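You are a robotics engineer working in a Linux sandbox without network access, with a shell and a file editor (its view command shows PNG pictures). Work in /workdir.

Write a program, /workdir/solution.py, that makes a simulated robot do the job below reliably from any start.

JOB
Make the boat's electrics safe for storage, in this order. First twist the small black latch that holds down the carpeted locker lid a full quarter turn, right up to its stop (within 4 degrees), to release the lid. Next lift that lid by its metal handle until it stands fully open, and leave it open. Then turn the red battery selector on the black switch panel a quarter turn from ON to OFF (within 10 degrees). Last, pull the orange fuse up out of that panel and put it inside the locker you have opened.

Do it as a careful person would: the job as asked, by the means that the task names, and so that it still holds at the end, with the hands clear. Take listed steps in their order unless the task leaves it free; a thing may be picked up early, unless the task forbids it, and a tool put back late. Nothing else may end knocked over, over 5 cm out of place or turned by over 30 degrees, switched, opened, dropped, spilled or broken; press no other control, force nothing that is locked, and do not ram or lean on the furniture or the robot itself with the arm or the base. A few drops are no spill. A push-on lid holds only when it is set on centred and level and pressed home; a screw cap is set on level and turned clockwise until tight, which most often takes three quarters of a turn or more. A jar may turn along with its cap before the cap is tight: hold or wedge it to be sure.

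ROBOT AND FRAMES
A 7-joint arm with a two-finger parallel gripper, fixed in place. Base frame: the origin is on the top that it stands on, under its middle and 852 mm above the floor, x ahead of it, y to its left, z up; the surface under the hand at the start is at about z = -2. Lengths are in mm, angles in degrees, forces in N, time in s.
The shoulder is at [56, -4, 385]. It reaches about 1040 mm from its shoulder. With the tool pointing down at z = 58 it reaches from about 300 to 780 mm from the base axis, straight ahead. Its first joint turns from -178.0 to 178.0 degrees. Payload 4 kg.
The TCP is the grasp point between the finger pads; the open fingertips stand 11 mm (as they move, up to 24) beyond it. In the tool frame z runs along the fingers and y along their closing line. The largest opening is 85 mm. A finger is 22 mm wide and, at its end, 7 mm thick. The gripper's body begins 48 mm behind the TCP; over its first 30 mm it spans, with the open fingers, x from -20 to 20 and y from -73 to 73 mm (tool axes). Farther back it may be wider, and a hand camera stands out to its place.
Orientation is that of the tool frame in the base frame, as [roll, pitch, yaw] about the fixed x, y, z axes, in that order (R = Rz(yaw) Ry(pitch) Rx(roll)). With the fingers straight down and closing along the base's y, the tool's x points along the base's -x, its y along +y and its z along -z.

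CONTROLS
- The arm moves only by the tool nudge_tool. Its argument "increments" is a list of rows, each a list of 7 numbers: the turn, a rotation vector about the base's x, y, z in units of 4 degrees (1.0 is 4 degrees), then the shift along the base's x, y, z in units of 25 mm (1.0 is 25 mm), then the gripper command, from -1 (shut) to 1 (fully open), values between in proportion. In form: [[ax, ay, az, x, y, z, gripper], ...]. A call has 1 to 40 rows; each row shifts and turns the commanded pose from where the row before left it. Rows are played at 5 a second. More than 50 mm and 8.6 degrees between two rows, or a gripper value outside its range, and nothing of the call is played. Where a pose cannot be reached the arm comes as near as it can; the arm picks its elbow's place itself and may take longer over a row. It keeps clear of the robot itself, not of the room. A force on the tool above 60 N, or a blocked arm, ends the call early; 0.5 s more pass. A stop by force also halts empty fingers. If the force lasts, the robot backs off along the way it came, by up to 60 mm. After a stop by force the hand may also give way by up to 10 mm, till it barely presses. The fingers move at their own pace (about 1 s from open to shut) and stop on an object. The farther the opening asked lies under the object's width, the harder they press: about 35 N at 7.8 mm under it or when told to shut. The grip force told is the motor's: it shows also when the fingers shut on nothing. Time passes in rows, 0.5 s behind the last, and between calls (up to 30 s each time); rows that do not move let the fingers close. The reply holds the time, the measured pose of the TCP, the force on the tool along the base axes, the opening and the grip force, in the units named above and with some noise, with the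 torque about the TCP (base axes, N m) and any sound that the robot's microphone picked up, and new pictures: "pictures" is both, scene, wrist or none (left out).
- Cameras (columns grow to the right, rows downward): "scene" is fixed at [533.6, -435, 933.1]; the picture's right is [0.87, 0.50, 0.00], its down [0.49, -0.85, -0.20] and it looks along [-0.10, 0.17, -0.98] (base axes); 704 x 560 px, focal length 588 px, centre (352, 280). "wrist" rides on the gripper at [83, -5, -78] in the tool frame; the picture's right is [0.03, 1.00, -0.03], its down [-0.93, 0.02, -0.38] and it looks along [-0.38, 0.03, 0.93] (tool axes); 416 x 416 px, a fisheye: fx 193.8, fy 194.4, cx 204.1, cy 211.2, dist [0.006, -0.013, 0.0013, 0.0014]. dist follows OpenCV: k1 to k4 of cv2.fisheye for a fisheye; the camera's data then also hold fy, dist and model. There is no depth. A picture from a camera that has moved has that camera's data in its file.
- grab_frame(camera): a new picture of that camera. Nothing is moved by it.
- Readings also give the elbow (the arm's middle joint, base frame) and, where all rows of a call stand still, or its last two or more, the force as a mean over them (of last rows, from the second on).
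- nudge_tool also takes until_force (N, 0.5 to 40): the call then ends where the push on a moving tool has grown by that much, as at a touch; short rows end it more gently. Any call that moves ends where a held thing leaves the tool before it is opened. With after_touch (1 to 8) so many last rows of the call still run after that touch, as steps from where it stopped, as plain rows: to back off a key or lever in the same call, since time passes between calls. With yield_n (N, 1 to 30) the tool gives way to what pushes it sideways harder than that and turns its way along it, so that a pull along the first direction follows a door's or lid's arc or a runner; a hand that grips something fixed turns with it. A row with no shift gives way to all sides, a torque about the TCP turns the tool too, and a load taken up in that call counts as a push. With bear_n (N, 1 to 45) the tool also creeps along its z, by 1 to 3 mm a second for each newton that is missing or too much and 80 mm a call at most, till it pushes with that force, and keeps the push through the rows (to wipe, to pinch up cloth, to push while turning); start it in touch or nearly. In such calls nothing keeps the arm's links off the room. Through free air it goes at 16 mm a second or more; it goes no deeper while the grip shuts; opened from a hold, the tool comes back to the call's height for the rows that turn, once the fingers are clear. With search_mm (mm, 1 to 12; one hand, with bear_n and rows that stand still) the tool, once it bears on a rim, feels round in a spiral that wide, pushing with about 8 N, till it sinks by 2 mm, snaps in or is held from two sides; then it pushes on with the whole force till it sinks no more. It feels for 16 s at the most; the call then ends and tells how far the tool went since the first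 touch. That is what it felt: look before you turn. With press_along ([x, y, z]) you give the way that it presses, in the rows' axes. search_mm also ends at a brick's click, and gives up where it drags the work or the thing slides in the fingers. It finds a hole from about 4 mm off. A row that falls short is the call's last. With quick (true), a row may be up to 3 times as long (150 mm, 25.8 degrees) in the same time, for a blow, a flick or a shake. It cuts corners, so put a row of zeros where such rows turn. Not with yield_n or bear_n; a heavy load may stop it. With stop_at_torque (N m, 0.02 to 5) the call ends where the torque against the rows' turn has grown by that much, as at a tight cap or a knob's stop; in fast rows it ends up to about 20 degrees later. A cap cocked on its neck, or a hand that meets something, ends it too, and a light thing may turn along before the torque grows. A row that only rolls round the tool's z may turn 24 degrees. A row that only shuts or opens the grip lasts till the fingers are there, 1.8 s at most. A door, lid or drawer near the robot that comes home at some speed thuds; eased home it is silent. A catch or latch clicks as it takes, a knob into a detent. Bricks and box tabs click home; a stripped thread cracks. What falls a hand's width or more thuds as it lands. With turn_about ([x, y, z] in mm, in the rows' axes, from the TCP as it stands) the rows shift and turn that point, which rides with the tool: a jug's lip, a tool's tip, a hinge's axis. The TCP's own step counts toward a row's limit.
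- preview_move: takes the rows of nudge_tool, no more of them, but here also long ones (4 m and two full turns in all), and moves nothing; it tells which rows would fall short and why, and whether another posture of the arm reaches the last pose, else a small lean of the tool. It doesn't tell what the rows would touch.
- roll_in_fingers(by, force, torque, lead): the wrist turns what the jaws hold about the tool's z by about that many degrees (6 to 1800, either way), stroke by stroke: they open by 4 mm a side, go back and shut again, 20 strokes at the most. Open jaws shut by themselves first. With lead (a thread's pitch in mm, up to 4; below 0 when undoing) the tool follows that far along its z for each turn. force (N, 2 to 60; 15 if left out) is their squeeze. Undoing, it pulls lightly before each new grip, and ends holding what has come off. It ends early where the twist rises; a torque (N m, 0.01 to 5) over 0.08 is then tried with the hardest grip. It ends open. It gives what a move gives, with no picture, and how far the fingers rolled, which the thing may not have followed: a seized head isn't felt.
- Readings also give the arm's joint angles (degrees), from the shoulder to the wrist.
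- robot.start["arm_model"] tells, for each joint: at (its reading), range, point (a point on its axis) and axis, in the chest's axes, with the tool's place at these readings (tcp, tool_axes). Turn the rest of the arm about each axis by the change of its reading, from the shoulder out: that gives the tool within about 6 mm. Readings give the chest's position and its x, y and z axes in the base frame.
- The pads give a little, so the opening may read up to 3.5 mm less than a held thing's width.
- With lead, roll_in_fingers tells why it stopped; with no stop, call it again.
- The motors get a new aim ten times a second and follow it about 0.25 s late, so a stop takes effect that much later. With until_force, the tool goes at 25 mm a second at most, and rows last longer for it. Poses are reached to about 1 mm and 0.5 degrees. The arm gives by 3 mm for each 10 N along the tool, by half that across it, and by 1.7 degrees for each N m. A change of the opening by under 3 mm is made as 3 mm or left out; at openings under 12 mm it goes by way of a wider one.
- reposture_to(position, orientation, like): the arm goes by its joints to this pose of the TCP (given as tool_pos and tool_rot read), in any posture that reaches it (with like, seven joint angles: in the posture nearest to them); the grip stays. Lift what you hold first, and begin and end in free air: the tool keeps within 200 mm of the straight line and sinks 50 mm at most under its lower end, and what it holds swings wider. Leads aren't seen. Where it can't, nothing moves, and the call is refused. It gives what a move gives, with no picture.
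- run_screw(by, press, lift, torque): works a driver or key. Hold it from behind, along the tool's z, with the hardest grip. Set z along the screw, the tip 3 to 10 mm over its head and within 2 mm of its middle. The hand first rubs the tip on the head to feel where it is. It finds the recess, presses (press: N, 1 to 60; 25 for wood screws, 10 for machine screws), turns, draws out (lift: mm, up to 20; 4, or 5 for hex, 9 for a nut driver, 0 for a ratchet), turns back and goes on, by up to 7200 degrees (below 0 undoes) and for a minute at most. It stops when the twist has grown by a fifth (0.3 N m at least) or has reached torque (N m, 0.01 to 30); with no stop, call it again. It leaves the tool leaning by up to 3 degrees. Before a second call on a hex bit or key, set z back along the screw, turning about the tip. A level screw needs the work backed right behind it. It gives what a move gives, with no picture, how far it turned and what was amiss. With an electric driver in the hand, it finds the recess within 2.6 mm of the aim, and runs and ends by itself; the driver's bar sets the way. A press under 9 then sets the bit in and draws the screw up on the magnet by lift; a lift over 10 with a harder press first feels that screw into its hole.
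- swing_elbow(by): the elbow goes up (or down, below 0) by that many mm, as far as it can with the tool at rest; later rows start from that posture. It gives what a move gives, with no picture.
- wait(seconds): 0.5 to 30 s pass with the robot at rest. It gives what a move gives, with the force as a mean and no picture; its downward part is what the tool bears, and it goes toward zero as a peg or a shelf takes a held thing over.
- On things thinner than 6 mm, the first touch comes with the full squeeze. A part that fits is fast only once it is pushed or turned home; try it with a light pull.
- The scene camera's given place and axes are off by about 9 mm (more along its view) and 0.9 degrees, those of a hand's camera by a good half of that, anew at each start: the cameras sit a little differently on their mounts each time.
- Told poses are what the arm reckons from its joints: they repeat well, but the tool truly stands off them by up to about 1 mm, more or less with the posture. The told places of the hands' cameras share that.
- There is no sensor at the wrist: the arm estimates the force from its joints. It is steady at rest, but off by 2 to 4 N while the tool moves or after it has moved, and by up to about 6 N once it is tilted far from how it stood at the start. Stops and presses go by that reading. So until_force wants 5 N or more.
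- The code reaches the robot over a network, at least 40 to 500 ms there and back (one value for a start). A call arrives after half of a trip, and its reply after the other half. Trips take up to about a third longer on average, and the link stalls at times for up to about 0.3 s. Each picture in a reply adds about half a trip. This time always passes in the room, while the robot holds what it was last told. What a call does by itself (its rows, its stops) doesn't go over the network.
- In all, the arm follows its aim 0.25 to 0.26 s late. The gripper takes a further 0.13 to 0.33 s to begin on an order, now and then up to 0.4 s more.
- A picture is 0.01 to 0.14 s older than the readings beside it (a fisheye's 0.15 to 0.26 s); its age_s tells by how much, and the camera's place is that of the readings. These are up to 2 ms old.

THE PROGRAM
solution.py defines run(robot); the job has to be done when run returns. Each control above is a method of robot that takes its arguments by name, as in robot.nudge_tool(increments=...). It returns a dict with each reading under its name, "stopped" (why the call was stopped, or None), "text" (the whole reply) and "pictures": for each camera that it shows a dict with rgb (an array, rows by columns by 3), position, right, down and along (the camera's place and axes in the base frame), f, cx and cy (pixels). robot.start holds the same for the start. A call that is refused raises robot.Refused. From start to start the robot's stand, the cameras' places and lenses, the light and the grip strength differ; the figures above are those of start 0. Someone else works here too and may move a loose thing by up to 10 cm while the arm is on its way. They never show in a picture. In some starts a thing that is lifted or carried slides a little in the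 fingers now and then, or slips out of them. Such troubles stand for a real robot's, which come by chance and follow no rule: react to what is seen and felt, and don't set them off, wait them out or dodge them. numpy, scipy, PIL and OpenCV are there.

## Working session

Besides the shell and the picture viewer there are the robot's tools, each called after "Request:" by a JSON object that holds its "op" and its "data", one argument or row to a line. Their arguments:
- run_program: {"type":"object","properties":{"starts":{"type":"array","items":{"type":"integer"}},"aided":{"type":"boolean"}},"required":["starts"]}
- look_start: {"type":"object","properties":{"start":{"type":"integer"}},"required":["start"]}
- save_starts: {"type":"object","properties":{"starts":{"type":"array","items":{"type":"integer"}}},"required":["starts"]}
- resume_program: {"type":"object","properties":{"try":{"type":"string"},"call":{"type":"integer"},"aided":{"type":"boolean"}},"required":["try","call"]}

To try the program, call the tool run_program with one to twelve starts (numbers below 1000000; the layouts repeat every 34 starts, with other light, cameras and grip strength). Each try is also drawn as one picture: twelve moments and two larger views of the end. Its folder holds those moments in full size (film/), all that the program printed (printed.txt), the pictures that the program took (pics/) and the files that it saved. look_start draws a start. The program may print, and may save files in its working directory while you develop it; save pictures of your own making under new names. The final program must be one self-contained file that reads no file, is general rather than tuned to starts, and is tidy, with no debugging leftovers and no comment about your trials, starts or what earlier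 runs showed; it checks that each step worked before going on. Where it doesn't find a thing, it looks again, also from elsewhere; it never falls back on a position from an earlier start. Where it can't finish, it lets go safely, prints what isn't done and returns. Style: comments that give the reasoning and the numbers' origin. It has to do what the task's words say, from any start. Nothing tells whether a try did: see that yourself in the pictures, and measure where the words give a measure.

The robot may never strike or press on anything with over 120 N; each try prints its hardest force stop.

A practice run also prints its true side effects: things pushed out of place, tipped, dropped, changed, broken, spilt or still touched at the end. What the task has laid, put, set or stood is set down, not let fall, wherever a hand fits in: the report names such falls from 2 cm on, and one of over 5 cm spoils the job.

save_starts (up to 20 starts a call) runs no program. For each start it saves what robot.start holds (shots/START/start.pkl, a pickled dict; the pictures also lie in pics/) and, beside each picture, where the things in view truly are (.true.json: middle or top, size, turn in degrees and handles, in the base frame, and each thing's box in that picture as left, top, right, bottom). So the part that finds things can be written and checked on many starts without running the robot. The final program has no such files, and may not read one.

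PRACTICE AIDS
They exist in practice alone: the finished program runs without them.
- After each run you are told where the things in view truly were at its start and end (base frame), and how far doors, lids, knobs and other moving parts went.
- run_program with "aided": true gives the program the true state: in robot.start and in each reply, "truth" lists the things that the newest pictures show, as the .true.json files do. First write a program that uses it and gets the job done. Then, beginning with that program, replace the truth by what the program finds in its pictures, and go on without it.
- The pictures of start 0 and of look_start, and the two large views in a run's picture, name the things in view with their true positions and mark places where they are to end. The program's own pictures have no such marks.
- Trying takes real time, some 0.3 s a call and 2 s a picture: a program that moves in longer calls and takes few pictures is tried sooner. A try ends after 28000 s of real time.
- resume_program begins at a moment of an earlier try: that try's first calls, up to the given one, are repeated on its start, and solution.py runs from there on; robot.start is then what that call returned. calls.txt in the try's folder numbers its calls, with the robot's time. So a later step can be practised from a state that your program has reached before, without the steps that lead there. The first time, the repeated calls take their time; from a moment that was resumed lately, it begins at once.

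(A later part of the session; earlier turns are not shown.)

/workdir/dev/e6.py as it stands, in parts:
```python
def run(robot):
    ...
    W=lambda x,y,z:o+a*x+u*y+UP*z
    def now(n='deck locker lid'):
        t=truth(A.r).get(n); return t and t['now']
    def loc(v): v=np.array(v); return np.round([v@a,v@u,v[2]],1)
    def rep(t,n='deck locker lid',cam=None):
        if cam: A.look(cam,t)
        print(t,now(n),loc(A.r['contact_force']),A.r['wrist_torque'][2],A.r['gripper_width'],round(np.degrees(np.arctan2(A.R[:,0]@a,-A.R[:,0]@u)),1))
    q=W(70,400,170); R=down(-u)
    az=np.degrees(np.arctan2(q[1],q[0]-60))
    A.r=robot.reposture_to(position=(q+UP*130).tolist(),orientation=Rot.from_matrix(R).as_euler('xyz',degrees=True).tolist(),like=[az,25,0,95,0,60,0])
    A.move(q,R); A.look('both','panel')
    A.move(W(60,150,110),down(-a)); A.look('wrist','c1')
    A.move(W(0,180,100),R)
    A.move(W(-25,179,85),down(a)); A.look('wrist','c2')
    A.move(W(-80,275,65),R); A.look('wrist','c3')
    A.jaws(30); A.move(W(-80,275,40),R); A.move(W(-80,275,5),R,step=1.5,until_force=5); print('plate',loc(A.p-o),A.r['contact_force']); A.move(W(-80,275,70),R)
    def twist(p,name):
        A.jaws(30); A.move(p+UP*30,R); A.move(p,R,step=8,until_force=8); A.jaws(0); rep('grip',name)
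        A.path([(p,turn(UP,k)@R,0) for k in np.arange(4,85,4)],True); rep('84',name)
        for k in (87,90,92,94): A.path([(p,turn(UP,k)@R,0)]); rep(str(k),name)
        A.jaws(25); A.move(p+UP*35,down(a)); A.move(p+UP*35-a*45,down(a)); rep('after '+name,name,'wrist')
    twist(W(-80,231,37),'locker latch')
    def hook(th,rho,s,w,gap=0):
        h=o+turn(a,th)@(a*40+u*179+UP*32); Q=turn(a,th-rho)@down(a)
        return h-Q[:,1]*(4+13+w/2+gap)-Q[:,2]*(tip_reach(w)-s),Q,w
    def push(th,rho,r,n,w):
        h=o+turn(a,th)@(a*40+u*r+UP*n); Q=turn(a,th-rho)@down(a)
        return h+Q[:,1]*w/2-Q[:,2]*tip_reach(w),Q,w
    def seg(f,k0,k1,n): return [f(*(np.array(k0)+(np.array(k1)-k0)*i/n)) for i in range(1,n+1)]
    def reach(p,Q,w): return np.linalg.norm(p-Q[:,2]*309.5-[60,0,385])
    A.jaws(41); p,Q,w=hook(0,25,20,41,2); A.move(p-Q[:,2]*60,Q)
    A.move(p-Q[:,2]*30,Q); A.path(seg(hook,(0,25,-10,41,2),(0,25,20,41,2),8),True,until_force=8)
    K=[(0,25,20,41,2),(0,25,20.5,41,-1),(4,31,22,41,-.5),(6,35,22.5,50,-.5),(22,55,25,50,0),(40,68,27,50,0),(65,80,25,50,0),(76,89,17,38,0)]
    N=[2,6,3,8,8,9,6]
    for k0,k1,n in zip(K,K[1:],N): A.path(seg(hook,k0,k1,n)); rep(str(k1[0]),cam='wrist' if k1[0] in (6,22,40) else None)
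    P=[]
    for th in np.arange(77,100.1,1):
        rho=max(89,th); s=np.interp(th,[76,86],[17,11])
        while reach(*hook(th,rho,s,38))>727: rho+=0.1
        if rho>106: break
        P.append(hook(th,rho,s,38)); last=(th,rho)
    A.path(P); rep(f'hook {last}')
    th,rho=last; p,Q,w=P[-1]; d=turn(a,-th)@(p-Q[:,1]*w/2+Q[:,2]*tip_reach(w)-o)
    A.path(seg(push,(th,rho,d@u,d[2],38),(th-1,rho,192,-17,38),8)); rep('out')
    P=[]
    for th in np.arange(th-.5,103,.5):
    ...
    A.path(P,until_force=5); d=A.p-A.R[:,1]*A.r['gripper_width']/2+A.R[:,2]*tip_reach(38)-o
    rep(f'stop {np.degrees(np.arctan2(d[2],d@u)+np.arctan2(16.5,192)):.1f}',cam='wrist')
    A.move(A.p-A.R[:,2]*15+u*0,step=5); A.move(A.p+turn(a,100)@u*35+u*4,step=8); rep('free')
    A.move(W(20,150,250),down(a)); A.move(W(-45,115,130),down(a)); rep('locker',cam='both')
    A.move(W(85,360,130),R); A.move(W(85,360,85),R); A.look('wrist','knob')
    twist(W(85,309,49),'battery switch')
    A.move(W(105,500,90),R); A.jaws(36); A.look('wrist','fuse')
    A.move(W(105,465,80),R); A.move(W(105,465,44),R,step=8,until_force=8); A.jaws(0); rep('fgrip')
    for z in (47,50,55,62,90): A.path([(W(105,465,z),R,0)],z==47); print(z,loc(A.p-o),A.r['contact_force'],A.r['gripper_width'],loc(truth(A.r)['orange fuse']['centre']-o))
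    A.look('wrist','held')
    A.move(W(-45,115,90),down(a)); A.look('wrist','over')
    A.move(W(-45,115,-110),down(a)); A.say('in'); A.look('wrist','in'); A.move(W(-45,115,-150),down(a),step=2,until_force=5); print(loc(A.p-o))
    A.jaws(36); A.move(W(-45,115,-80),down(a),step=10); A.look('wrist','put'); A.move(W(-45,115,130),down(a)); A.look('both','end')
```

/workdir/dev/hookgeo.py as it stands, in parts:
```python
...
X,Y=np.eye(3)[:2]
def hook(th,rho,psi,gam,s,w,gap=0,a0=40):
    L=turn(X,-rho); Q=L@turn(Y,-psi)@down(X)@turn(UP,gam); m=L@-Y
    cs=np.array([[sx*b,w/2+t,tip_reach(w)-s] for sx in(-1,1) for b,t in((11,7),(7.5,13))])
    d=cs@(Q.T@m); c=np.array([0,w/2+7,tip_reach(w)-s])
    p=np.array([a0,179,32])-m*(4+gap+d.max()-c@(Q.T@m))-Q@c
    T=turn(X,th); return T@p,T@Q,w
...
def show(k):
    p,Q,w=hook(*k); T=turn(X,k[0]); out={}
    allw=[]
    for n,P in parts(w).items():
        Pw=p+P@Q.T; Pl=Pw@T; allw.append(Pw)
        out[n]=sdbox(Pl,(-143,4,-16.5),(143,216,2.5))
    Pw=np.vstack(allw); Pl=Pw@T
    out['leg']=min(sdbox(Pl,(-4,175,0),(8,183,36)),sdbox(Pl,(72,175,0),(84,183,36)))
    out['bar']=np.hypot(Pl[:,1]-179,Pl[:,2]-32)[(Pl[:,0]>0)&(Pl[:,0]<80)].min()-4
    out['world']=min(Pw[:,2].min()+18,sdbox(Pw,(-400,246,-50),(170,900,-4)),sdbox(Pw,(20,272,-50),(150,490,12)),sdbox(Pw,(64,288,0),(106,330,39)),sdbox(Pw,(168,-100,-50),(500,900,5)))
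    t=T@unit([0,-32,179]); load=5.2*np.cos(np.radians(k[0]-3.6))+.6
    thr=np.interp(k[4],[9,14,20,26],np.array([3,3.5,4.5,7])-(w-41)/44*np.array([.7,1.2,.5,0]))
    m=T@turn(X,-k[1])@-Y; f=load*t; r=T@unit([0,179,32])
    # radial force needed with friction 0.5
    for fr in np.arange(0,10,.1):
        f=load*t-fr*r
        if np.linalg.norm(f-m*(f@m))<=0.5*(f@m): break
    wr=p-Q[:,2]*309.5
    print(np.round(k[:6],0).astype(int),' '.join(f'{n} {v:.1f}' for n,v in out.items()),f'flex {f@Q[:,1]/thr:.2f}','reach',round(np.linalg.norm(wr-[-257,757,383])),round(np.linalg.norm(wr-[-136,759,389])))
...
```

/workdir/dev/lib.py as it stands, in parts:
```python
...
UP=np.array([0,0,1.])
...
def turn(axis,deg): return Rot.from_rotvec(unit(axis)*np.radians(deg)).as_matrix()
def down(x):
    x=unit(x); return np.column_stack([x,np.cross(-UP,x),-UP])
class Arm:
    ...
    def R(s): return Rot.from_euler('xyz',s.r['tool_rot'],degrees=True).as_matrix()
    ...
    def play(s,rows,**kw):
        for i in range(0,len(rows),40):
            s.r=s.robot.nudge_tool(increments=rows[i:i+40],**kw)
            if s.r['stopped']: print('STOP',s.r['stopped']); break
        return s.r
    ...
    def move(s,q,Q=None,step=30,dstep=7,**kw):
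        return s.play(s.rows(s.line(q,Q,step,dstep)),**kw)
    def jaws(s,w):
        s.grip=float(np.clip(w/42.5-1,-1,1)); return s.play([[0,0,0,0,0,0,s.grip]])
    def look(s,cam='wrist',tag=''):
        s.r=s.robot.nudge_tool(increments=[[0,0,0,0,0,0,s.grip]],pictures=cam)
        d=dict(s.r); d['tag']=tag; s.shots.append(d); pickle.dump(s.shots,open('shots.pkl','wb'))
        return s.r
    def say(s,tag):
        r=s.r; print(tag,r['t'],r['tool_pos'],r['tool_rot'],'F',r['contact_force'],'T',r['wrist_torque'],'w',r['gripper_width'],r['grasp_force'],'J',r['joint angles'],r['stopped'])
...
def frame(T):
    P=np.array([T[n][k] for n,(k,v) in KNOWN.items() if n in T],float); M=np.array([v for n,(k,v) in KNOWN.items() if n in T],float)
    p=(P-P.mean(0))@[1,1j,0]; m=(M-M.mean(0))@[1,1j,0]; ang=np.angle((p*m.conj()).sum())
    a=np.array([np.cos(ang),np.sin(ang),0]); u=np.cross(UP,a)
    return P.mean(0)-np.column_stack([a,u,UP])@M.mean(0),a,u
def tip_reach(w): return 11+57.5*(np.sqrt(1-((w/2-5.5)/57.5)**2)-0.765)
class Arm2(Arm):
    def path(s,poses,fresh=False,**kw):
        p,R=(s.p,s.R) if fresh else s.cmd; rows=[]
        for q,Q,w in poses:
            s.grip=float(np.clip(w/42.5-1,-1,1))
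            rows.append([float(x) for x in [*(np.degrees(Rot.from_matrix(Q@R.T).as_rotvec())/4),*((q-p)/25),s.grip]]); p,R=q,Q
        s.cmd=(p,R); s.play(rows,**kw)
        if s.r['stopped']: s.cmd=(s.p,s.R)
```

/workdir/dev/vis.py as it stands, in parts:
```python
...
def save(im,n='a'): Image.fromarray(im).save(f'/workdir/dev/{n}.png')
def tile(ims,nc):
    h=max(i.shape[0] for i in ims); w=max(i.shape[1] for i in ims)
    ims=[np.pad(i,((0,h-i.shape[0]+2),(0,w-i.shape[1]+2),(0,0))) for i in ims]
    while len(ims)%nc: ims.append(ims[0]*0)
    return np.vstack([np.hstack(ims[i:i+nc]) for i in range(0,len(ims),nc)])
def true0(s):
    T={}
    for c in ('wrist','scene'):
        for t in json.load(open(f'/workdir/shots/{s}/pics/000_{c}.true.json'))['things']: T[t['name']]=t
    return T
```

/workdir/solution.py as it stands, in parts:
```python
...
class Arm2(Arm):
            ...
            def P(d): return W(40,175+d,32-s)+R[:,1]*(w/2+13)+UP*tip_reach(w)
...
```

```bash
cd /workdir && python3 - <<'E'
import sys; sys.path.insert(0,'/workdir/dev')
from hookgeo import *
for k in [(0,42,22,68,12,85),(0,42,26,66,12,85),(0,45,26,70,11,85),(0,45,22,68,11,85),(0,45,18,66,11,85),(0,45,24,62,11,72),(0,45,20,60,11,72)]:
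    show(np.array(k)); p,Q,w=hook(*k); print('    N tip',np.round(p+Q@[0,-w/2,tip_reach(w)]),'z',np.round(Q[:,2],2))
K=[(0,45,22,68,11,85),(30,45,22,66,11,85),(55,52,22,60,10,85),(62,60,14,35,11,75),(68,74,0,0,23,60),(78,90,0,0,18,38)]
for k0,k1 in zip(K,K[1:]):
    for f in (0,.33,.67): show(np.array(k0)+(np.array(k1)-k0)*f)
E
```

```text
[ 0 42 22 68 12 85] F 3.8 Fk 24.2 N 18.0 Nk 56.0 palm 48.3 cam 111.2 leg 17.7 bar 0.0 world 9.4 flex 0.47 reach 442 398
    N tip [124. 229.  15.] z [ 0.37 -0.62 -0.69]
[ 0 42 26 66 12 85] F 3.9 Fk 23.4 N 23.6 Nk 60.6 palm 47.8 cam 111.5 leg 17.0 bar 0.0 world 5.4 flex 0.48 reach 435 398
    N tip [121. 235.  17.] z [ 0.44 -0.6  -0.67]
[ 0 45 26 70 11 85] F 3.9 Fk 21.9 N 22.2 Nk 59.3 palm 47.2 cam 111.3 leg 17.9 bar 0.0 world 7.4 flex 0.32 reach 432 394
    N tip [123. 231.  19.] z [ 0.44 -0.64 -0.64]
[ 0 45 22 68 11 85] F 3.8 Fk 22.9 N 16.5 Nk 54.5 palm 46.8 cam 110.0 leg 18.0 bar 0.0 world 6.2 flex 0.47 reach 437 393
    N tip [123. 229.  13.] z [ 0.37 -0.66 -0.66]
[ 0 45 18 66 11 85] F 3.5 Fk 23.9 N 10.7 Nk 49.3 palm 46.3 cam 106.6 leg 18.3 bar 0.0 world 5.2 flex 0.62 reach 444 395
    N tip [123. 226.   7.] z [ 0.31 -0.67 -0.67]
[ 0 45 24 62 11 72] F 3.8 Fk 22.8 N 13.5 Nk 50.8 palm 47.6 cam 111.6 leg 17.2 bar 0.0 world -3.2 flex 0.60 reach 428 390
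    N tip [108. 228.   9.] z [ 0.41 -0.65 -0.65]
[ 0 45 20 60 11 72] F 3.6 Fk 23.9 N 8.8 Nk 46.9 palm 47.9 cam 108.3 leg 17.4 bar 0.0 world -4.2 flex 0.73 reach 433 389
    N tip [108. 226.   4.] z [ 0.34 -0.66 -0.66]
[ 0 45 22 68 11 85] F 3.8 Fk 22.9 N 16.5 Nk 54.5 palm 46.8 cam 110.0 leg 18.0 bar 0.0 world 6.2 flex 0.47 reach 437 393
[10 45 22 67 11 85] F 3.8 Fk 22.9 N 16.5 Nk 54.5 palm 46.6 cam 109.8 leg 18.0 bar 0.0 world 39.3 flex 0.49 reach 454 411
[20 45 22 67 11 85] F 3.8 Fk 23.0 N 16.5 Nk 54.5 palm 46.5 cam 109.5 leg 17.9 bar 0.0 world 80.9 flex 0.51 reach 495 456
[30 45 22 66 11 85] F 3.7 Fk 23.0 N 16.5 Nk 54.5 palm 46.4 cam 109.1 leg 17.8 bar 0.0 world 117.3 flex 0.49 reach 554 519
[38 47 22 64 11 85] F 3.4 Fk 21.8 N 15.0 Nk 52.9 palm 44.3 cam 106.7 leg 17.7 bar 0.0 world 138.7 flex 0.53 reach 598 566
[47 50 22 62 10 85] F 3.2 Fk 20.6 N 13.6 Nk 51.4 palm 42.3 cam 104.1 leg 17.6 bar 0.0 world 157.6 flex 0.53 reach 648 619
[55 52 22 60 10 85] F 3.0 Fk 19.5 N 12.3 Nk 49.9 palm 40.3 cam 101.4 leg 17.5 bar 0.0 world 172.9 flex 0.51 reach 700 673
[57 55 19 52 10 82] F 1.9 Fk 18.6 N 10.4 Nk 44.0 palm 37.3 cam 92.5 leg 17.0 bar 0.0 world 175.0 flex 0.70 reach 703 675
[60 57 17 43 11 78] F 1.5 Fk 18.1 N 8.2 Nk 39.8 palm 34.6 cam 83.7 leg 16.7 bar 0.0 world 177.0 flex 0.86 reach 708 678
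[62 60 14 35 11 75] F 1.7 Fk 18.3 N 13.6 Nk 37.0 palm 32.4 cam 76.2 leg 16.7 bar 0.0 world 178.9 flex 0.96 reach 714 683
[64 65  9 23 15 70] F 1.6 Fk 17.3 N 19.1 Nk 27.7 palm 26.5 cam 62.3 leg 16.9 bar 0.1 world 176.3 flex 0.94 reach 711 677
[66 69  5 12 19 65] F 3.4 Fk 17.1 N 21.2 Nk 22.9 palm 21.2 cam 49.7 leg 18.9 bar 0.1 world 170.7 flex 0.72 reach 710 673
[68 74  0  0 23 60] F 6.8 Fk 17.9 N 21.5 Nk 18.9 palm 16.6 cam 38.6 leg 18.3 bar 0.1 world 164.3 flex 0.50 reach 713 672
[71 79  0  0 21 53] F 8.8 Fk 15.9 N 17.0 Nk 13.7 palm 16.5 cam 38.4 leg 19.3 bar 0.0 world 166.0 flex 0.52 reach 716 676
[75 85  0  0 20 45] F 10.8 Fk 13.6 N 11.9 Nk 9.1 palm 16.2 cam 38.1 leg 20.1 bar 0.0 world 167.7 flex 0.52 reach 719 679
```

```bash
cd /workdir && sed -i 's/sdbox(Pw,(64,288,0),(106,330,39))/sdbox(Pw,(80,288,0),(90,330,39)),sdbox(Pw,(66,288,0),(104,330,22))/' dev/hookgeo.py && python3 - <<'E'
import sys; sys.path.insert(0,'/workdir/dev')
from hookgeo import *
K=[(0,44,24,70,11,85),(45,46,24,68,11,85),(60,59,24,62,9,85),(67,69,14,35,12,78),(73,81,0,0,22,60),(79,91,0,0,18,38)]
for k0,k1 in zip(K,K[1:]):
    for f in (0,.33,.67): show(np.array(k0)+(np.array(k1)-k0)*f)
s=open('dev/e6.py').read()
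s=s.replace(s[s.index("    az=np.deg"):s.index("    A.move(q,R); A.look('both','panel')")],'''    p0=A.p-[60,0,0]; p1=q+UP*150-[60,0,0]
    az0,az1=[np.degrees(np.arctan2(p[1],p[0])) for p in (p0,p1)]
    wrap=lambda x:(x+180)%360-180
    j7=A.r['joint angles'][6]; y0=np.degrees(np.arctan2(A.R[1,0],A.R[0,0])); y0=az0+j7+wrap(y0-az0-j7)
    y1=az1+wrap(np.degrees(np.arctan2(-u[1],-u[0]))-az1)
    n=int(max(abs(y1-y0)/7,abs(az1-az0)/4,np.linalg.norm(p1-p0)/35))+1; P=[]
    for k in np.arange(1,n+1)/n:
        r=np.hypot(*p0[:2])*(1-k)+np.hypot(*p1[:2])*k
        P.append((turn(UP,az0+(az1-az0)*k)@[r,0,p0[2]*(1-k)+p1[2]*k]+[60,0,0],down(turn(UP,y0+(y1-y0)*k)[:,0]),85))
    A.path(P,True); A.say('swing')
''')
s=s.replace(s[s.index("    def hook("):s.index("    def push(")],'''    B=np.column_stack([a,u,UP]); X,Y=np.eye(3)[:2]
    def hook2(th,rho,psi,gam,s,w,gap=0,a0=42):
        L=turn(X,-rho); Q=L@turn(Y,-psi)@down(X)@turn(UP,gam); m=L@-Y
        cs=np.array([[sx*b,w/2+t,tip_reach(w)-s] for sx in(-1,1) for b,t in((11,7),(7.5,13))])
        d=cs@(Q.T@m); c=np.array([0,w/2+7,tip_reach(w)-s])
        p=np.array([a0,179,32])-m*(4+gap+d.max()-c@(Q.T@m))-Q@c
        T=B@turn(X,th); return o+T@p,T@Q,w
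    def hook(th,rho,s,w): return hook2(th,rho,0,0,s,w)
''')
s=s.replace(s[s.index("    A.jaws(41); p,Q,w=hook"):s.index("    P=[]\n    for th in np.arange(77")],'''    A.move(A.p+UP*30); A.jaws(85); p,Q,w=hook2(0,44,24,70,11,85,1.5); A.move(p-Q[:,2]*25+UP*50,Q)
    A.move(p-Q[:,2]*25,Q,step=12); A.path(seg(hook2,(0,44,24,70,-14,85,1.5),(0,44,24,70,11,85,1.5),8),True,until_force=8); A.say('in')
    K=[(0,44,24,70,11,85,1.5),(5,44,24,70,11,85,0),(20,45,24,69,11,85,0),(45,46,24,68,11,85,0),(60,59,24,62,9,85,0),(64,64,19,48,10.5,82,0),(67,69,14,35,12,78,0),(70,75,7,17,17,69,0),(73,81,0,0,22,60,0),(79,91,0,0,18,38,0)]
    N=[5,6,9,7,4,4,4,4,6]
    for k0,k1,n in zip(K,K[1:],N): A.path(seg(hook2,k0,k1,n)); rep(str(k1[0]),cam='wrist' if k1[0] in (5,20,60,67,73) else None)
''').replace("np.arange(77,100.1,1)","np.arange(80,100.1,1)").replace("max(89,th)","max(91,th)").replace("[76,86],[17,11]","[79,86],[18,11]")
s=s.replace("A.move(W(-80,275,5),R,step=1.5,until_force=5)","A.move(W(-80,275,5),R,step=2,until_force=5)")
s=s.replace("""        for k in (87,90,92,94): A.path([(p,turn(UP,k)@R,0)]); rep(str(k),name)""","""        A.path([(p,turn(UP,k)@R,0) for k in (87,89,91,92.5,94)]); rep('94',name)""")
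s=s.replace("for z in (47,50,55,62,90)","for z in (50,56,62,90)")
open('dev/e6.py','w').write(s)
E
sed -i "s/print('STOP',s.r\['stopped'\])/print('STOP',s.r['stopped'][:50])/" dev/lib.py; cat dev/lib.py dev/e6.py > solution.py
```

```text
[ 0 44 24 70 11 85] F 4.0 Fk 23.1 N 20.2 Nk 57.9 palm 48.0 cam 111.6 leg 18.1 bar 0.0 world 9.7 flex 0.36 reach 435 395
[15 45 24 69 11 85] F 3.9 Fk 22.6 N 19.7 Nk 57.3 palm 47.3 cam 111.1 leg 18.0 bar 0.0 world 68.4 flex 0.37 reach 470 432
[30 45 24 69 11 85] F 3.9 Fk 22.2 N 19.1 Nk 56.7 palm 46.6 cam 110.5 leg 17.9 bar 0.0 world 117.9 flex 0.37 reach 551 519
[45 46 24 68 11 85] F 3.8 Fk 21.8 N 18.6 Nk 56.2 palm 45.9 cam 109.9 leg 17.8 bar 0.0 world 155.1 flex 0.33 reach 654 627
[50 50 24 66 10 85] F 3.2 Fk 19.4 N 15.8 Nk 53.3 palm 42.6 cam 106.7 leg 17.9 bar 0.0 world 164.2 flex 0.38 reach 669 643
[55 55 24 64 10 85] F 2.8 Fk 17.1 N 13.1 Nk 50.5 palm 39.2 cam 102.9 leg 17.9 bar 0.0 world 172.4 flex 0.40 reach 686 660
[60 59 24 62  9 85] F 2.6 Fk 14.9 N 10.8 Nk 48.1 palm 36.0 cam 99.0 leg 18.0 bar 0.0 world 179.1 flex 0.47 reach 702 677
[62 62 21 53 10 83] F 1.4 Fk 13.4 N 6.5 Nk 40.9 palm 31.6 cam 88.3 leg 17.1 bar 0.0 world 179.7 flex 0.69 reach 703 675
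[65 66 17 44 11 80] F 0.9 Fk 12.5 N 9.4 Nk 36.0 palm 27.8 cam 76.9 leg 16.5 bar 0.0 world 180.3 flex 0.84 reach 704 675
[67 69 14 35 12 78] F 1.3 Fk 11.8 N 18.0 Nk 30.7 palm 24.5 cam 67.1 leg 16.5 bar 0.0 world 180.8 flex 0.93 reach 707 676
[69 73  9 23 15 72] F 2.5 Fk 11.2 N 23.4 Nk 25.8 palm 19.7 cam 55.2 leg 17.3 bar 0.0 world 178.7 flex 0.84 reach 708 673
[71 77  5 12 19 66] F 5.2 Fk 11.5 N 25.5 Nk 22.9 palm 16.1 cam 44.5 leg 19.1 bar 0.0 world 169.9 flex 0.65 reach 711 674
[73 81  0  0 22 60] F 9.3 Fk 13.1 N 25.1 Nk 19.3 palm 13.1 cam 35.1 leg 18.7 bar 0.0 world 165.1 flex 0.47 reach 717 677
[75 84  0  0 21 53] F 10.5 Fk 12.4 N 19.2 Nk 14.7 palm 14.1 cam 36.0 leg 19.4 bar 0.0 world 166.3 flex 0.48 reach 720 680
[77 88  0  0 19 45] F 11.7 Fk 11.4 N 13.0 Nk 10.1 palm 14.8 cam 36.8 leg 20.0 bar 0.0 world 167.8 flex 0.48 reach 722 683
```

Request:
{"op": "run_program", "data": {
  "starts": [9,0],
  "aided": true
}}

```text
start 9: the program crashed; ended at 138 s after 72 calls; force stops 0; side effects: fuse holder/cap is still touched; picture: runs/010_start9/film.png
truly, at the start (base frame, mm): locker latch middle [355.0, 479.0, 14.0], turned to 0.0 degrees (shut 0.0, open 90.0); deck locker lid middle [389.0, 613.0, -4.0], turned to -0.0 degrees (shut 0.0, open 100.0); battery switch middle [182.0, 550.0, 25.0], turned to 90.0 degrees (shut 0.0, open 90.0); orange fuse middle [50.0, 464.0, 29.0], turned -140.0 degrees; locker lamp switch middle [111.0, 523.0, 32.0], turned to -0.0 degrees (shut 0.0, open 36.0); stern lamp switch middle [77.0, 494.0, 32.0], turned to -0.0 degrees (shut 0.0, open 36.0); rivet setter lever middle [-69.0, 254.0, 170.0], turned to -0.0 degrees (shut 0.0, open 45.0)
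truly, at the end (base frame, mm): locker latch middle [343.0, 480.0, 14.0], turned to 90.0 degrees (shut 0.0, open 90.0); deck locker lid middle [483.0, 692.0, 112.0], turned to 100.0 degrees (shut 0.0, open 100.0); battery switch middle [182.0, 550.0, 25.0], turned to -0.0 degrees (shut 0.0, open 90.0); orange fuse middle [50.0, 464.0, 29.0], turned -140.0 degrees; lidded deck locker top [390.0, 613.0, -166.0], turned -140.0 degrees; stern lamp switch middle [77.0, 494.0, 32.0], turned to -0.0 degrees (shut 0.0, open 36.0); locker lamp switch middle [111.0, 523.0, 32.0], turned to -0.0 degrees (shut 0.0, open 36.0); mandrel tray middle [-130.0, 308.0, 26.0], turned -143.0 degrees; rivet setter lever middle [-69.0, 254.0, 170.0], turned to -0.0 degrees (shut 0.0, open 45.0); marker pen middle [-93.0, 147.0, 7.0], turned -132.0 degrees; blue rag middle [-373.0, 400.0, 5.0], its own corners [[-368.0, 575.0, 5.0], [-543.0, 412.0, 5.0], [-380.0, 234.0, 5.0], [-205.0, 396.0, 6.0]], 100% lying open
truly, parts that move: locker latch turns from 0 (shut) to 90 (open) degrees: 0 at the start, 0 to 90 on the way, 90 at the end; deck locker lid turns from 0 (shut) to 100 (open) degrees: -0 at the start, -0 to 100 on the way, 100 at the end; battery switch turns from 0 (shut) to 90 (open) degrees: 90 at the start, -0 to 90 on the way, -0 at the end; locker lamp switch turns from 0 (shut) to 36 (open) degrees: -0 at the start, -0 to -0 on the way, -0 at the end; stern lamp switch turns from 0 (shut) to 36 (open) degrees: -0 at the start, -0 to -0 on the way, -0 at the end; rivet setter lever turns from 0 (shut) to 45 (open) degrees: -0 at the start, -0 to -0 on the way, -0 at the end
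.8, 0.0, 40.2] F [1.1, -0.6, -1.8] T [0.19, 0.19, -0.07] w 85.2 0.0 J [97.8, 28.4, 23.8, 86.6, -12.2, 67.4, -31.6] None
STOP stopped in row 13: the force on the tool changed b
plate [-79.6 275.5  20.3] [-0.3, -1.1, -0.5]
grip 0.0 [-0.9  0.2 -0.6] -0.07 6.0 0.1
84 83.3 [ 2.7  2.4 -0.9] -0.15 6.0 83.5
94 90.0 [ 0.5 -1.4 -1.7] -0.77 6.8 92.5
after locker latch 90.0 [-0.9 -0.8 -3.6] -0.08 24.4 90.1
in 59.8 [254.3, 609.0, 24.5] [-176.6, -48.9, 68.3] F [-0.7, -0.1, 0.8] T [-0.11, -0.07, 0.1] w 85.2 0.1 J [46.9, 77.1, -35.6, 108.2, -14.4, -50.7, 42.8] None
5 3.5 [-0.5  4.7 -2.8] -0.24 85.2 25.3
20 18.1 [-0.6  5.7 -2.7] -0.39 85.2 22.2
45 44.1 [-1.   6.6  1.6] -0.43 85.2 19.8
60 59.4 [ 1.6  4.8 -0.2] -0.27 85.2 25.4
64 64.0 [-1.   4.2  1.8] -0.31 82.8 40.0
67 67.1 [-0.4  2.3  2.3] -0.17 78.4 54.3
70 70.3 [ 1.2  2.9 -0.1] -0.07 69.2 73.3
73 73.3 [-1.1  0.5 -3. ] 0.01 59.6 89.9
79 79.4 [-1.4  2.4 -2.3] -0.12 38.0 89.8
hook (np.float64(88.0), 104.69999999999922) 88.1 [-0.3  1.3 -0.6] 0.08 38.0 89.8
out 88.3 [-0.1 -0.  -2.8] 0.04 38.4 89.8
STOP stopped in row 30: the force on the tool changed b
stop 100.5 100.0 [ 0.8  1.  -1.5] -0.18 38.4 90.1
free 100.0 [-0.2  0.2 -2. ] -0.04 38.4 90.1
locker 100.0 [-0.9 -0.6 -0.7] -0.05 38.4 89.9
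grip 90.0 [ 1.3 -1.9 -2.1] 0.03 10.8 -0.0
84 5.7 [ 2.6  1.4 -0.4] -0.09 10.8 84.4
94 -0.0 [1.4 0.5 1.3] -0.91 12.0 92.4
after battery switch -0.0 [ 0.6 -1.4 -2.2] -0.13 24.8 90.3
fgrip 100.0 [-0.1  0.9  2.1] -0.07 15.9 0.2
Traceback (most recent call last):
  File "solution.py", line 129, in run
    for z in (50,56,62,90): A.path([(W(105,465,z),R,0)],z==47); print(z,loc(A.p-o),A.r['contact_force'],A.r['gripper_width'],loc(truth(A.r)['orange fuse']['centre']-o))
                            ~~~~~~^^^^^^^^^^^^^^^^^^^^^^^^^^^^
  File "solution.py", line 55, in path
    s.cmd=(p,R); s.play(rows,**kw)
                 ~~~~~~^^^^^^^^^^^
  File "solution.py", line 23, in play
    s.r=s.robot.nudge_tool(increments=rows[i:i+40],**kw)
        ~~~~~~~~~~~~~~~~~~^^^^^^^^^^^^^^^^^^^^^^^^^^^^^^
Refused: row 1 steps farther than a row can; nothing moved

start 0: the program crashed; ended at 131 s after 72 calls; force stops 0; side effects: fuse holder/cap is still touched; picture: runs/010_start0/film.png
truly, at the start (base frame, mm): locker latch middle [459.0, -363.0, 7.0], turned to 0.0 degrees (shut 0.0, open 90.0); deck locker lid middle [593.0, -393.0, -11.0], turned to -0.0 degrees (shut 0.0, open 100.0); battery switch middle [524.0, -189.0, 18.0], turned to 90.0 degrees (shut 0.0, open 90.0); orange fuse middle [435.0, -59.0, 22.0], turned 132.0 degrees; rivet setter lever middle [221.0, 54.0, 163.0], turned to -0.0 degrees (shut 0.0, open 45.0); stern lamp switch middle [465.0, -85.0, 25.0], turned to -0.0 degrees (shut 0.0, open 36.0); locker lamp switch middle [495.0, -118.0, 25.0], turned to -0.0 degrees (shut 0.0, open 36.0)
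truly, at the end (base frame, mm): locker latch middle [459.0, -351.0, 7.0], turned to 90.0 degrees (shut 0.0, open 90.0); deck locker lid middle [675.0, -485.0, 106.0], turned to 100.0 degrees (shut 0.0, open 100.0); battery switch middle [524.0, -189.0, 18.0], turned to -0.0 degrees (shut 0.0, open 90.0); orange fuse middle [435.0, -59.0, 22.0], turned 132.0 degrees; lidded deck locker top [594.0, -395.0, -172.0], turned 132.0 degrees; stern lamp switch middle [465.0, -85.0, 25.0], turned to -0.0 degrees (shut 0.0, open 36.0); locker lamp switch middle [495.0, -118.0, 25.0], turned to -0.0 degrees (shut 0.0, open 36.0); rivet setter lever middle [221.0, 54.0, 163.0], turned to -0.0 degrees (shut 0.0, open 45.0); gusset plate middle [226.0, 226.0, -7.0], turned 121.0 degrees; lift tab middle [172.0, 191.0, 1.0], turned 80.0 degrees; marker pen middle [97.0, 105.0, 1.0], turned 134.0 degrees; blue rag middle [357.0, 362.0, -1.0], its own corners [[532.0, 362.0, -1.0], [364.0, 532.0, -1.0], [191.0, 364.0, -1.0], [359.0, 194.0, -1.0]], 100% lying open
truly, parts that move: locker latch turns from 0 (shut) to 90 (open) degrees: 0 at the start, 0 to 90 on the way, 90 at the end; deck locker lid turns from 0 (shut) to 100 (open) degrees: -0 at the start, -0 to 100 on the way, 100 at the end; battery switch turns from 0 (shut) to 90 (open) degrees: 90 at the start, -0 to 90 on the way, -0 at the end; rivet setter lever turns from 0 (shut) to 45 (open) degrees: -0 at the start, -0 to -0 on the way, -0 at the end; stern lamp switch turns from 0 (shut) to 36 (open) degrees: -0 at the start, -0 to -0 on the way, -0 at the end; locker lamp switch turns from 0 (shut) to 36 (open) degrees: -0 at the start, -0 to -0 on the way, -0 at the end
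] [-179.9, 0.0, -48.3] F [0.0, 0.7, -1.0] T [-0.16, 0.29, 0.12] w 85.1 0.1 J [-44.2, 23.7, -35.5, 99.4, 15.3, 61.8, -44.6] None
STOP stopped in row 13: the force on the tool changed b
plate [-79.7 275.9  19.3] [-0.3, 0.1, 1.4]
grip 0.0 [-1.5 -0.8  1.3] 0.28 5.9 0.1
84 82.1 [-0.2  0.3 -0.1] -0.64 5.9 82.6
94 90.0 [-2.7  2.7  0.3] -1.06 6.8 92.3
after locker latch 90.0 [ 0.1  0.1 -1. ] 0.05 25.6 90.2
in 58.0 [586.2, -258.2, 18.0] [-176.2, -49.0, -20.3] F [-0.2, 1.0, -1.3] T [-0.2, 0.15, -0.08] w 85.1 0.0 J [-41.5, 70.4, -10.4, 116.7, 12.7, -52.6, 11.4] None
5 3.6 [ 1.   4.4 -3.5] -0.26 85.1 25.5
20 18.7 [-0.3  5.8 -2.6] -0.37 85.1 22.1
45 44.4 [-2.4  5.7  0.4] -0.32 85.7 20.0
60 59.9 [-1.2  4.4  0.4] -0.08 85.1 25.6
64 64.2 [-1.  4.  1.] -0.15 82.4 39.8
67 67.2 [1.  2.3 1.3] -0.11 78.5 54.3
70 70.2 [0.1 2.8 1.2] -0.02 69.1 73.3
73 73.4 [ 0.8  0.3 -1.6] 0.12 59.6 89.9
79 79.1 [-0.3  2.1 -2.5] -0.01 37.6 89.8
hook (np.float64(93.0), np.float64(104.99999999999932)) 93.4 [-0.6  1.2  0.2] 0.02 37.6 89.7
out 93.3 [-0.4 -1.5  0. ] -0.02 37.6 89.8
STOP stopped in row 20: the force on the tool changed b
stop 100.5 100.0 [1.3 0.9 0.5] 0.0 38.0 90.0
free 100.0 [1.  0.8 0.1] -0.05 37.6 90.0
locker 100.0 [-0.   0.1 -1. ] -0.04 37.6 89.9
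grip 89.9 [ 0.2 -1.7 -0.2] 0.19 10.8 0.2
84 5.9 [ 0.9  2.8 -0.1] 0.14 10.8 84.2
94 -0.0 [0.2 4.  0.9] -1.34 11.5 91.8
after battery switch -0.0 [ 0.7 -0.9 -1. ] -0.04 24.8 89.8
fgrip 100.0 [-0.3  0.7 -0.2] 0.34 16.0 -0.3
Traceback (most recent call last):
  File "solution.py", line 129, in run
    for z in (50,56,62,90): A.path([(W(105,465,z),R,0)],z==47); print(z,loc(A.p-o),A.r['contact_force'],A.r['gripper_width'],loc(truth(A.r)['orange fuse']['centre']-o))
                            ~~~~~~^^^^^^^^^^^^^^^^^^^^^^^^^^^^
  File "solution.py", line 55, in path
    s.cmd=(p,R); s.play(rows,**kw)
                 ~~~~~~^^^^^^^^^^^
  File "solution.py", line 23, in play
    s.r=s.robot.nudge_tool(increments=rows[i:i+40],**kw)
        ~~~~~~~~~~~~~~~~~~^^^^^^^^^^^^^^^^^^^^^^^^^^^^^^
Refused: row 1 steps farther than a row can; nothing moved
```

```bash
cd /workdir && python3 - <<'E'
import sys; sys.path.insert(0,'/workdir/dev')
from vis import *
S=pickle.load(open('/workdir/runs/010_start9/shots.pkl','rb'))
D={s['tag']:s for s in S}
ims=[D[t]['pictures']['wrist']['rgb'][90:360,40:380] for t in ('5','20','60','67')]
ims=[(255*(i/255.)**0.7).astype(np.uint8) for i in ims]
ims+=[cv2.resize(D[t]['pictures']['wrist']['rgb'],(340,340),interpolation=cv2.INTER_AREA) for t in ('panel','c1','c2','c3')]
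save(tile(ims,4))
E
```

```text
(no output)
```

View /workdir/dev/a.png

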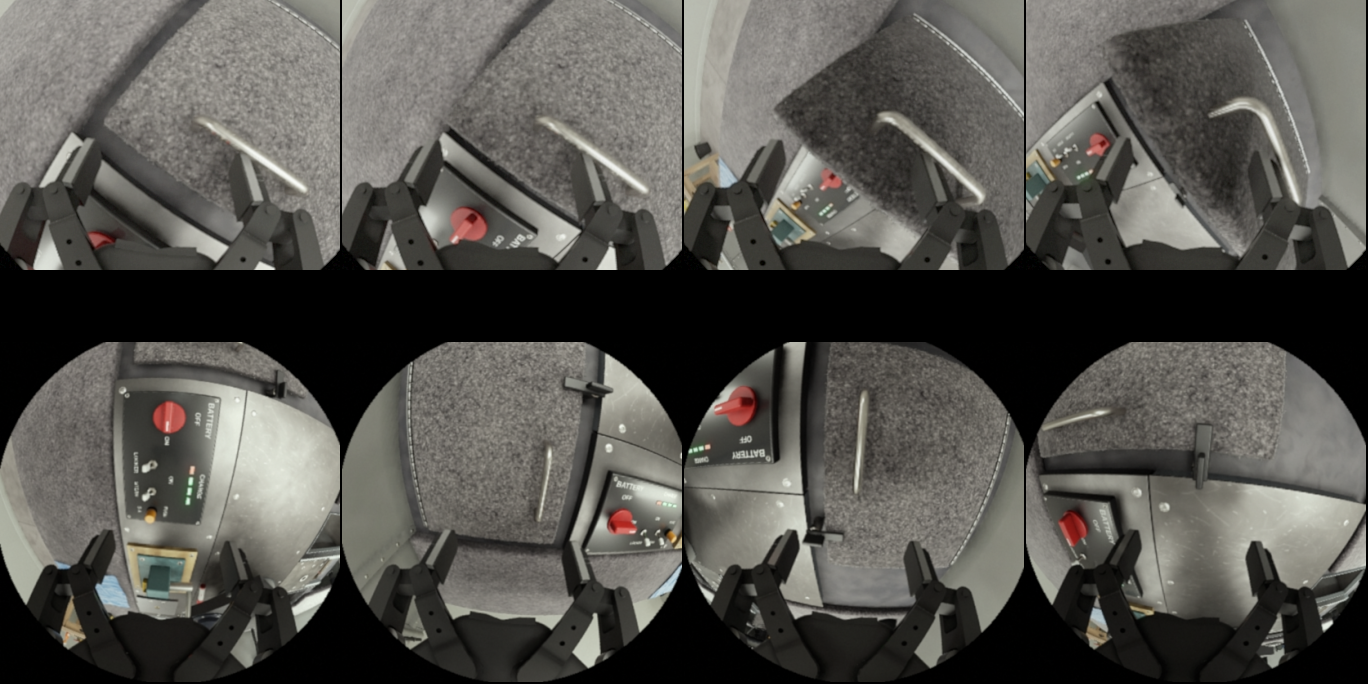

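Request:
{"op": "save_starts", "data": {
  "starts": [1034,2077,3121,4555,5999,16001,27013,38127,49555,50021,161234,272345,383456,494567,505678,616789,727890,838901,949012,999983]
}}

```text
shots/1034: start.pkl, pics/000_scene.true.json, pics/000_wrist.true.json
shots/2077: start.pkl, pics/000_scene.true.json, pics/000_wrist.true.json
shots/3121: start.pkl, pics/000_scene.true.json, pics/000_wrist.true.json
shots/4555: start.pkl, pics/000_scene.true.json, pics/000_wrist.true.json
shots/5999: start.pkl, pics/000_scene.true.json, pics/000_wrist.true.json
shots/16001: start.pkl, pics/000_scene.true.json, pics/000_wrist.true.json
shots/27013: start.pkl, pics/000_scene.true.json, pics/000_wrist.true.json
shots/38127: start.pkl, pics/000_scene.true.json, pics/000_wrist.true.json
shots/49555: start.pkl, pics/000_scene.true.json, pics/000_wrist.true.json
shots/50021: start.pkl, pics/000_scene.true.json, pics/000_wrist.true.json
shots/161234: start.pkl, pics/000_scene.true.json, pics/000_wrist.true.json
shots/272345: start.pkl, pics/000_scene.true.json, pics/000_wrist.true.json
shots/383456: start.pkl, pics/000_scene.true.json, pics/000_wrist.true.json
shots/494567: start.pkl, pics/000_scene.true.json, pics/000_wrist.true.json
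shots/505678: start.pkl, pics/000_scene.true.json, pics/000_wrist.true.json
shots/616789: start.pkl, pics/000_scene.true.json, pics/000_wrist.true.json
shots/727890: start.pkl, pics/000_scene.true.json, pics/000_wrist.true.json
shots/838901: start.pkl, pics/000_scene.true.json, pics/000_wrist.true.json
shots/949012: start.pkl, pics/000_scene.true.json, pics/000_wrist.true.json
shots/999983: start.pkl, pics/000_scene.true.json, pics/000_wrist.true.json
```

```bash
cd /workdir && python3 - <<'E'
import sys,os; sys.path.insert(0,'/workdir/dev')
from vis import *
rows=[]
for s in sorted(map(int,os.listdir('shots'))):
    T=true0(s); o,a,u=frame(T); B=np.column_stack([a,u,UP]); L=lambda p:(np.array(p)-o)@B
    d=pickle.load(open(f'shots/{s}/start.pkl','rb'))
    rows.append(np.r_[s,L(T['deck locker lid']['pivot']),L(T['deck locker lid']['handles'][0]),L(T['locker latch']['pivot']),L(T['battery switch']['pivot']),L(T['orange fuse']['centre']) if 'orange fuse' in T else [np.nan]*3,T['locker latch']['now'],T['deck locker lid']['now'],T['battery switch']['now'],o[2],L([60,0,385])[:2],L(d['tool_pos'])])
R=np.array(rows); np.set_printoptions(precision=1,suppress=True,linewidth=220)
print(len(R)); print(np.nanmean(R,0)[1:]); print(np.nanmin(R,0)[1:]); print(np.nanmax(R,0)[1:])
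E
```

```text
54
[  -0.    -0.     0.    40.   178.9   32.   -79.9  231.     2.    84.9  309.    16.   104.9  465.    26.3    0.     0.    90.    -0.9 -204.2  720.3  -12.5  368.4  362.5]
[  -0.3   -0.5    0.    39.   178.4   32.   -80.7  230.3    2.    84.5  308.5   16.   104.2  464.1   26.     0.    -0.    90.    -5.  -265.3  685.5 -383.7  203.6  311.9]
[   0.4    0.6    0.    40.9  179.5   32.   -79.5  231.4    2.    85.4  309.6   16.   105.7  465.7   27.     0.    -0.    90.     4.  -135.6  758.8  268.   628.   420. ]
```

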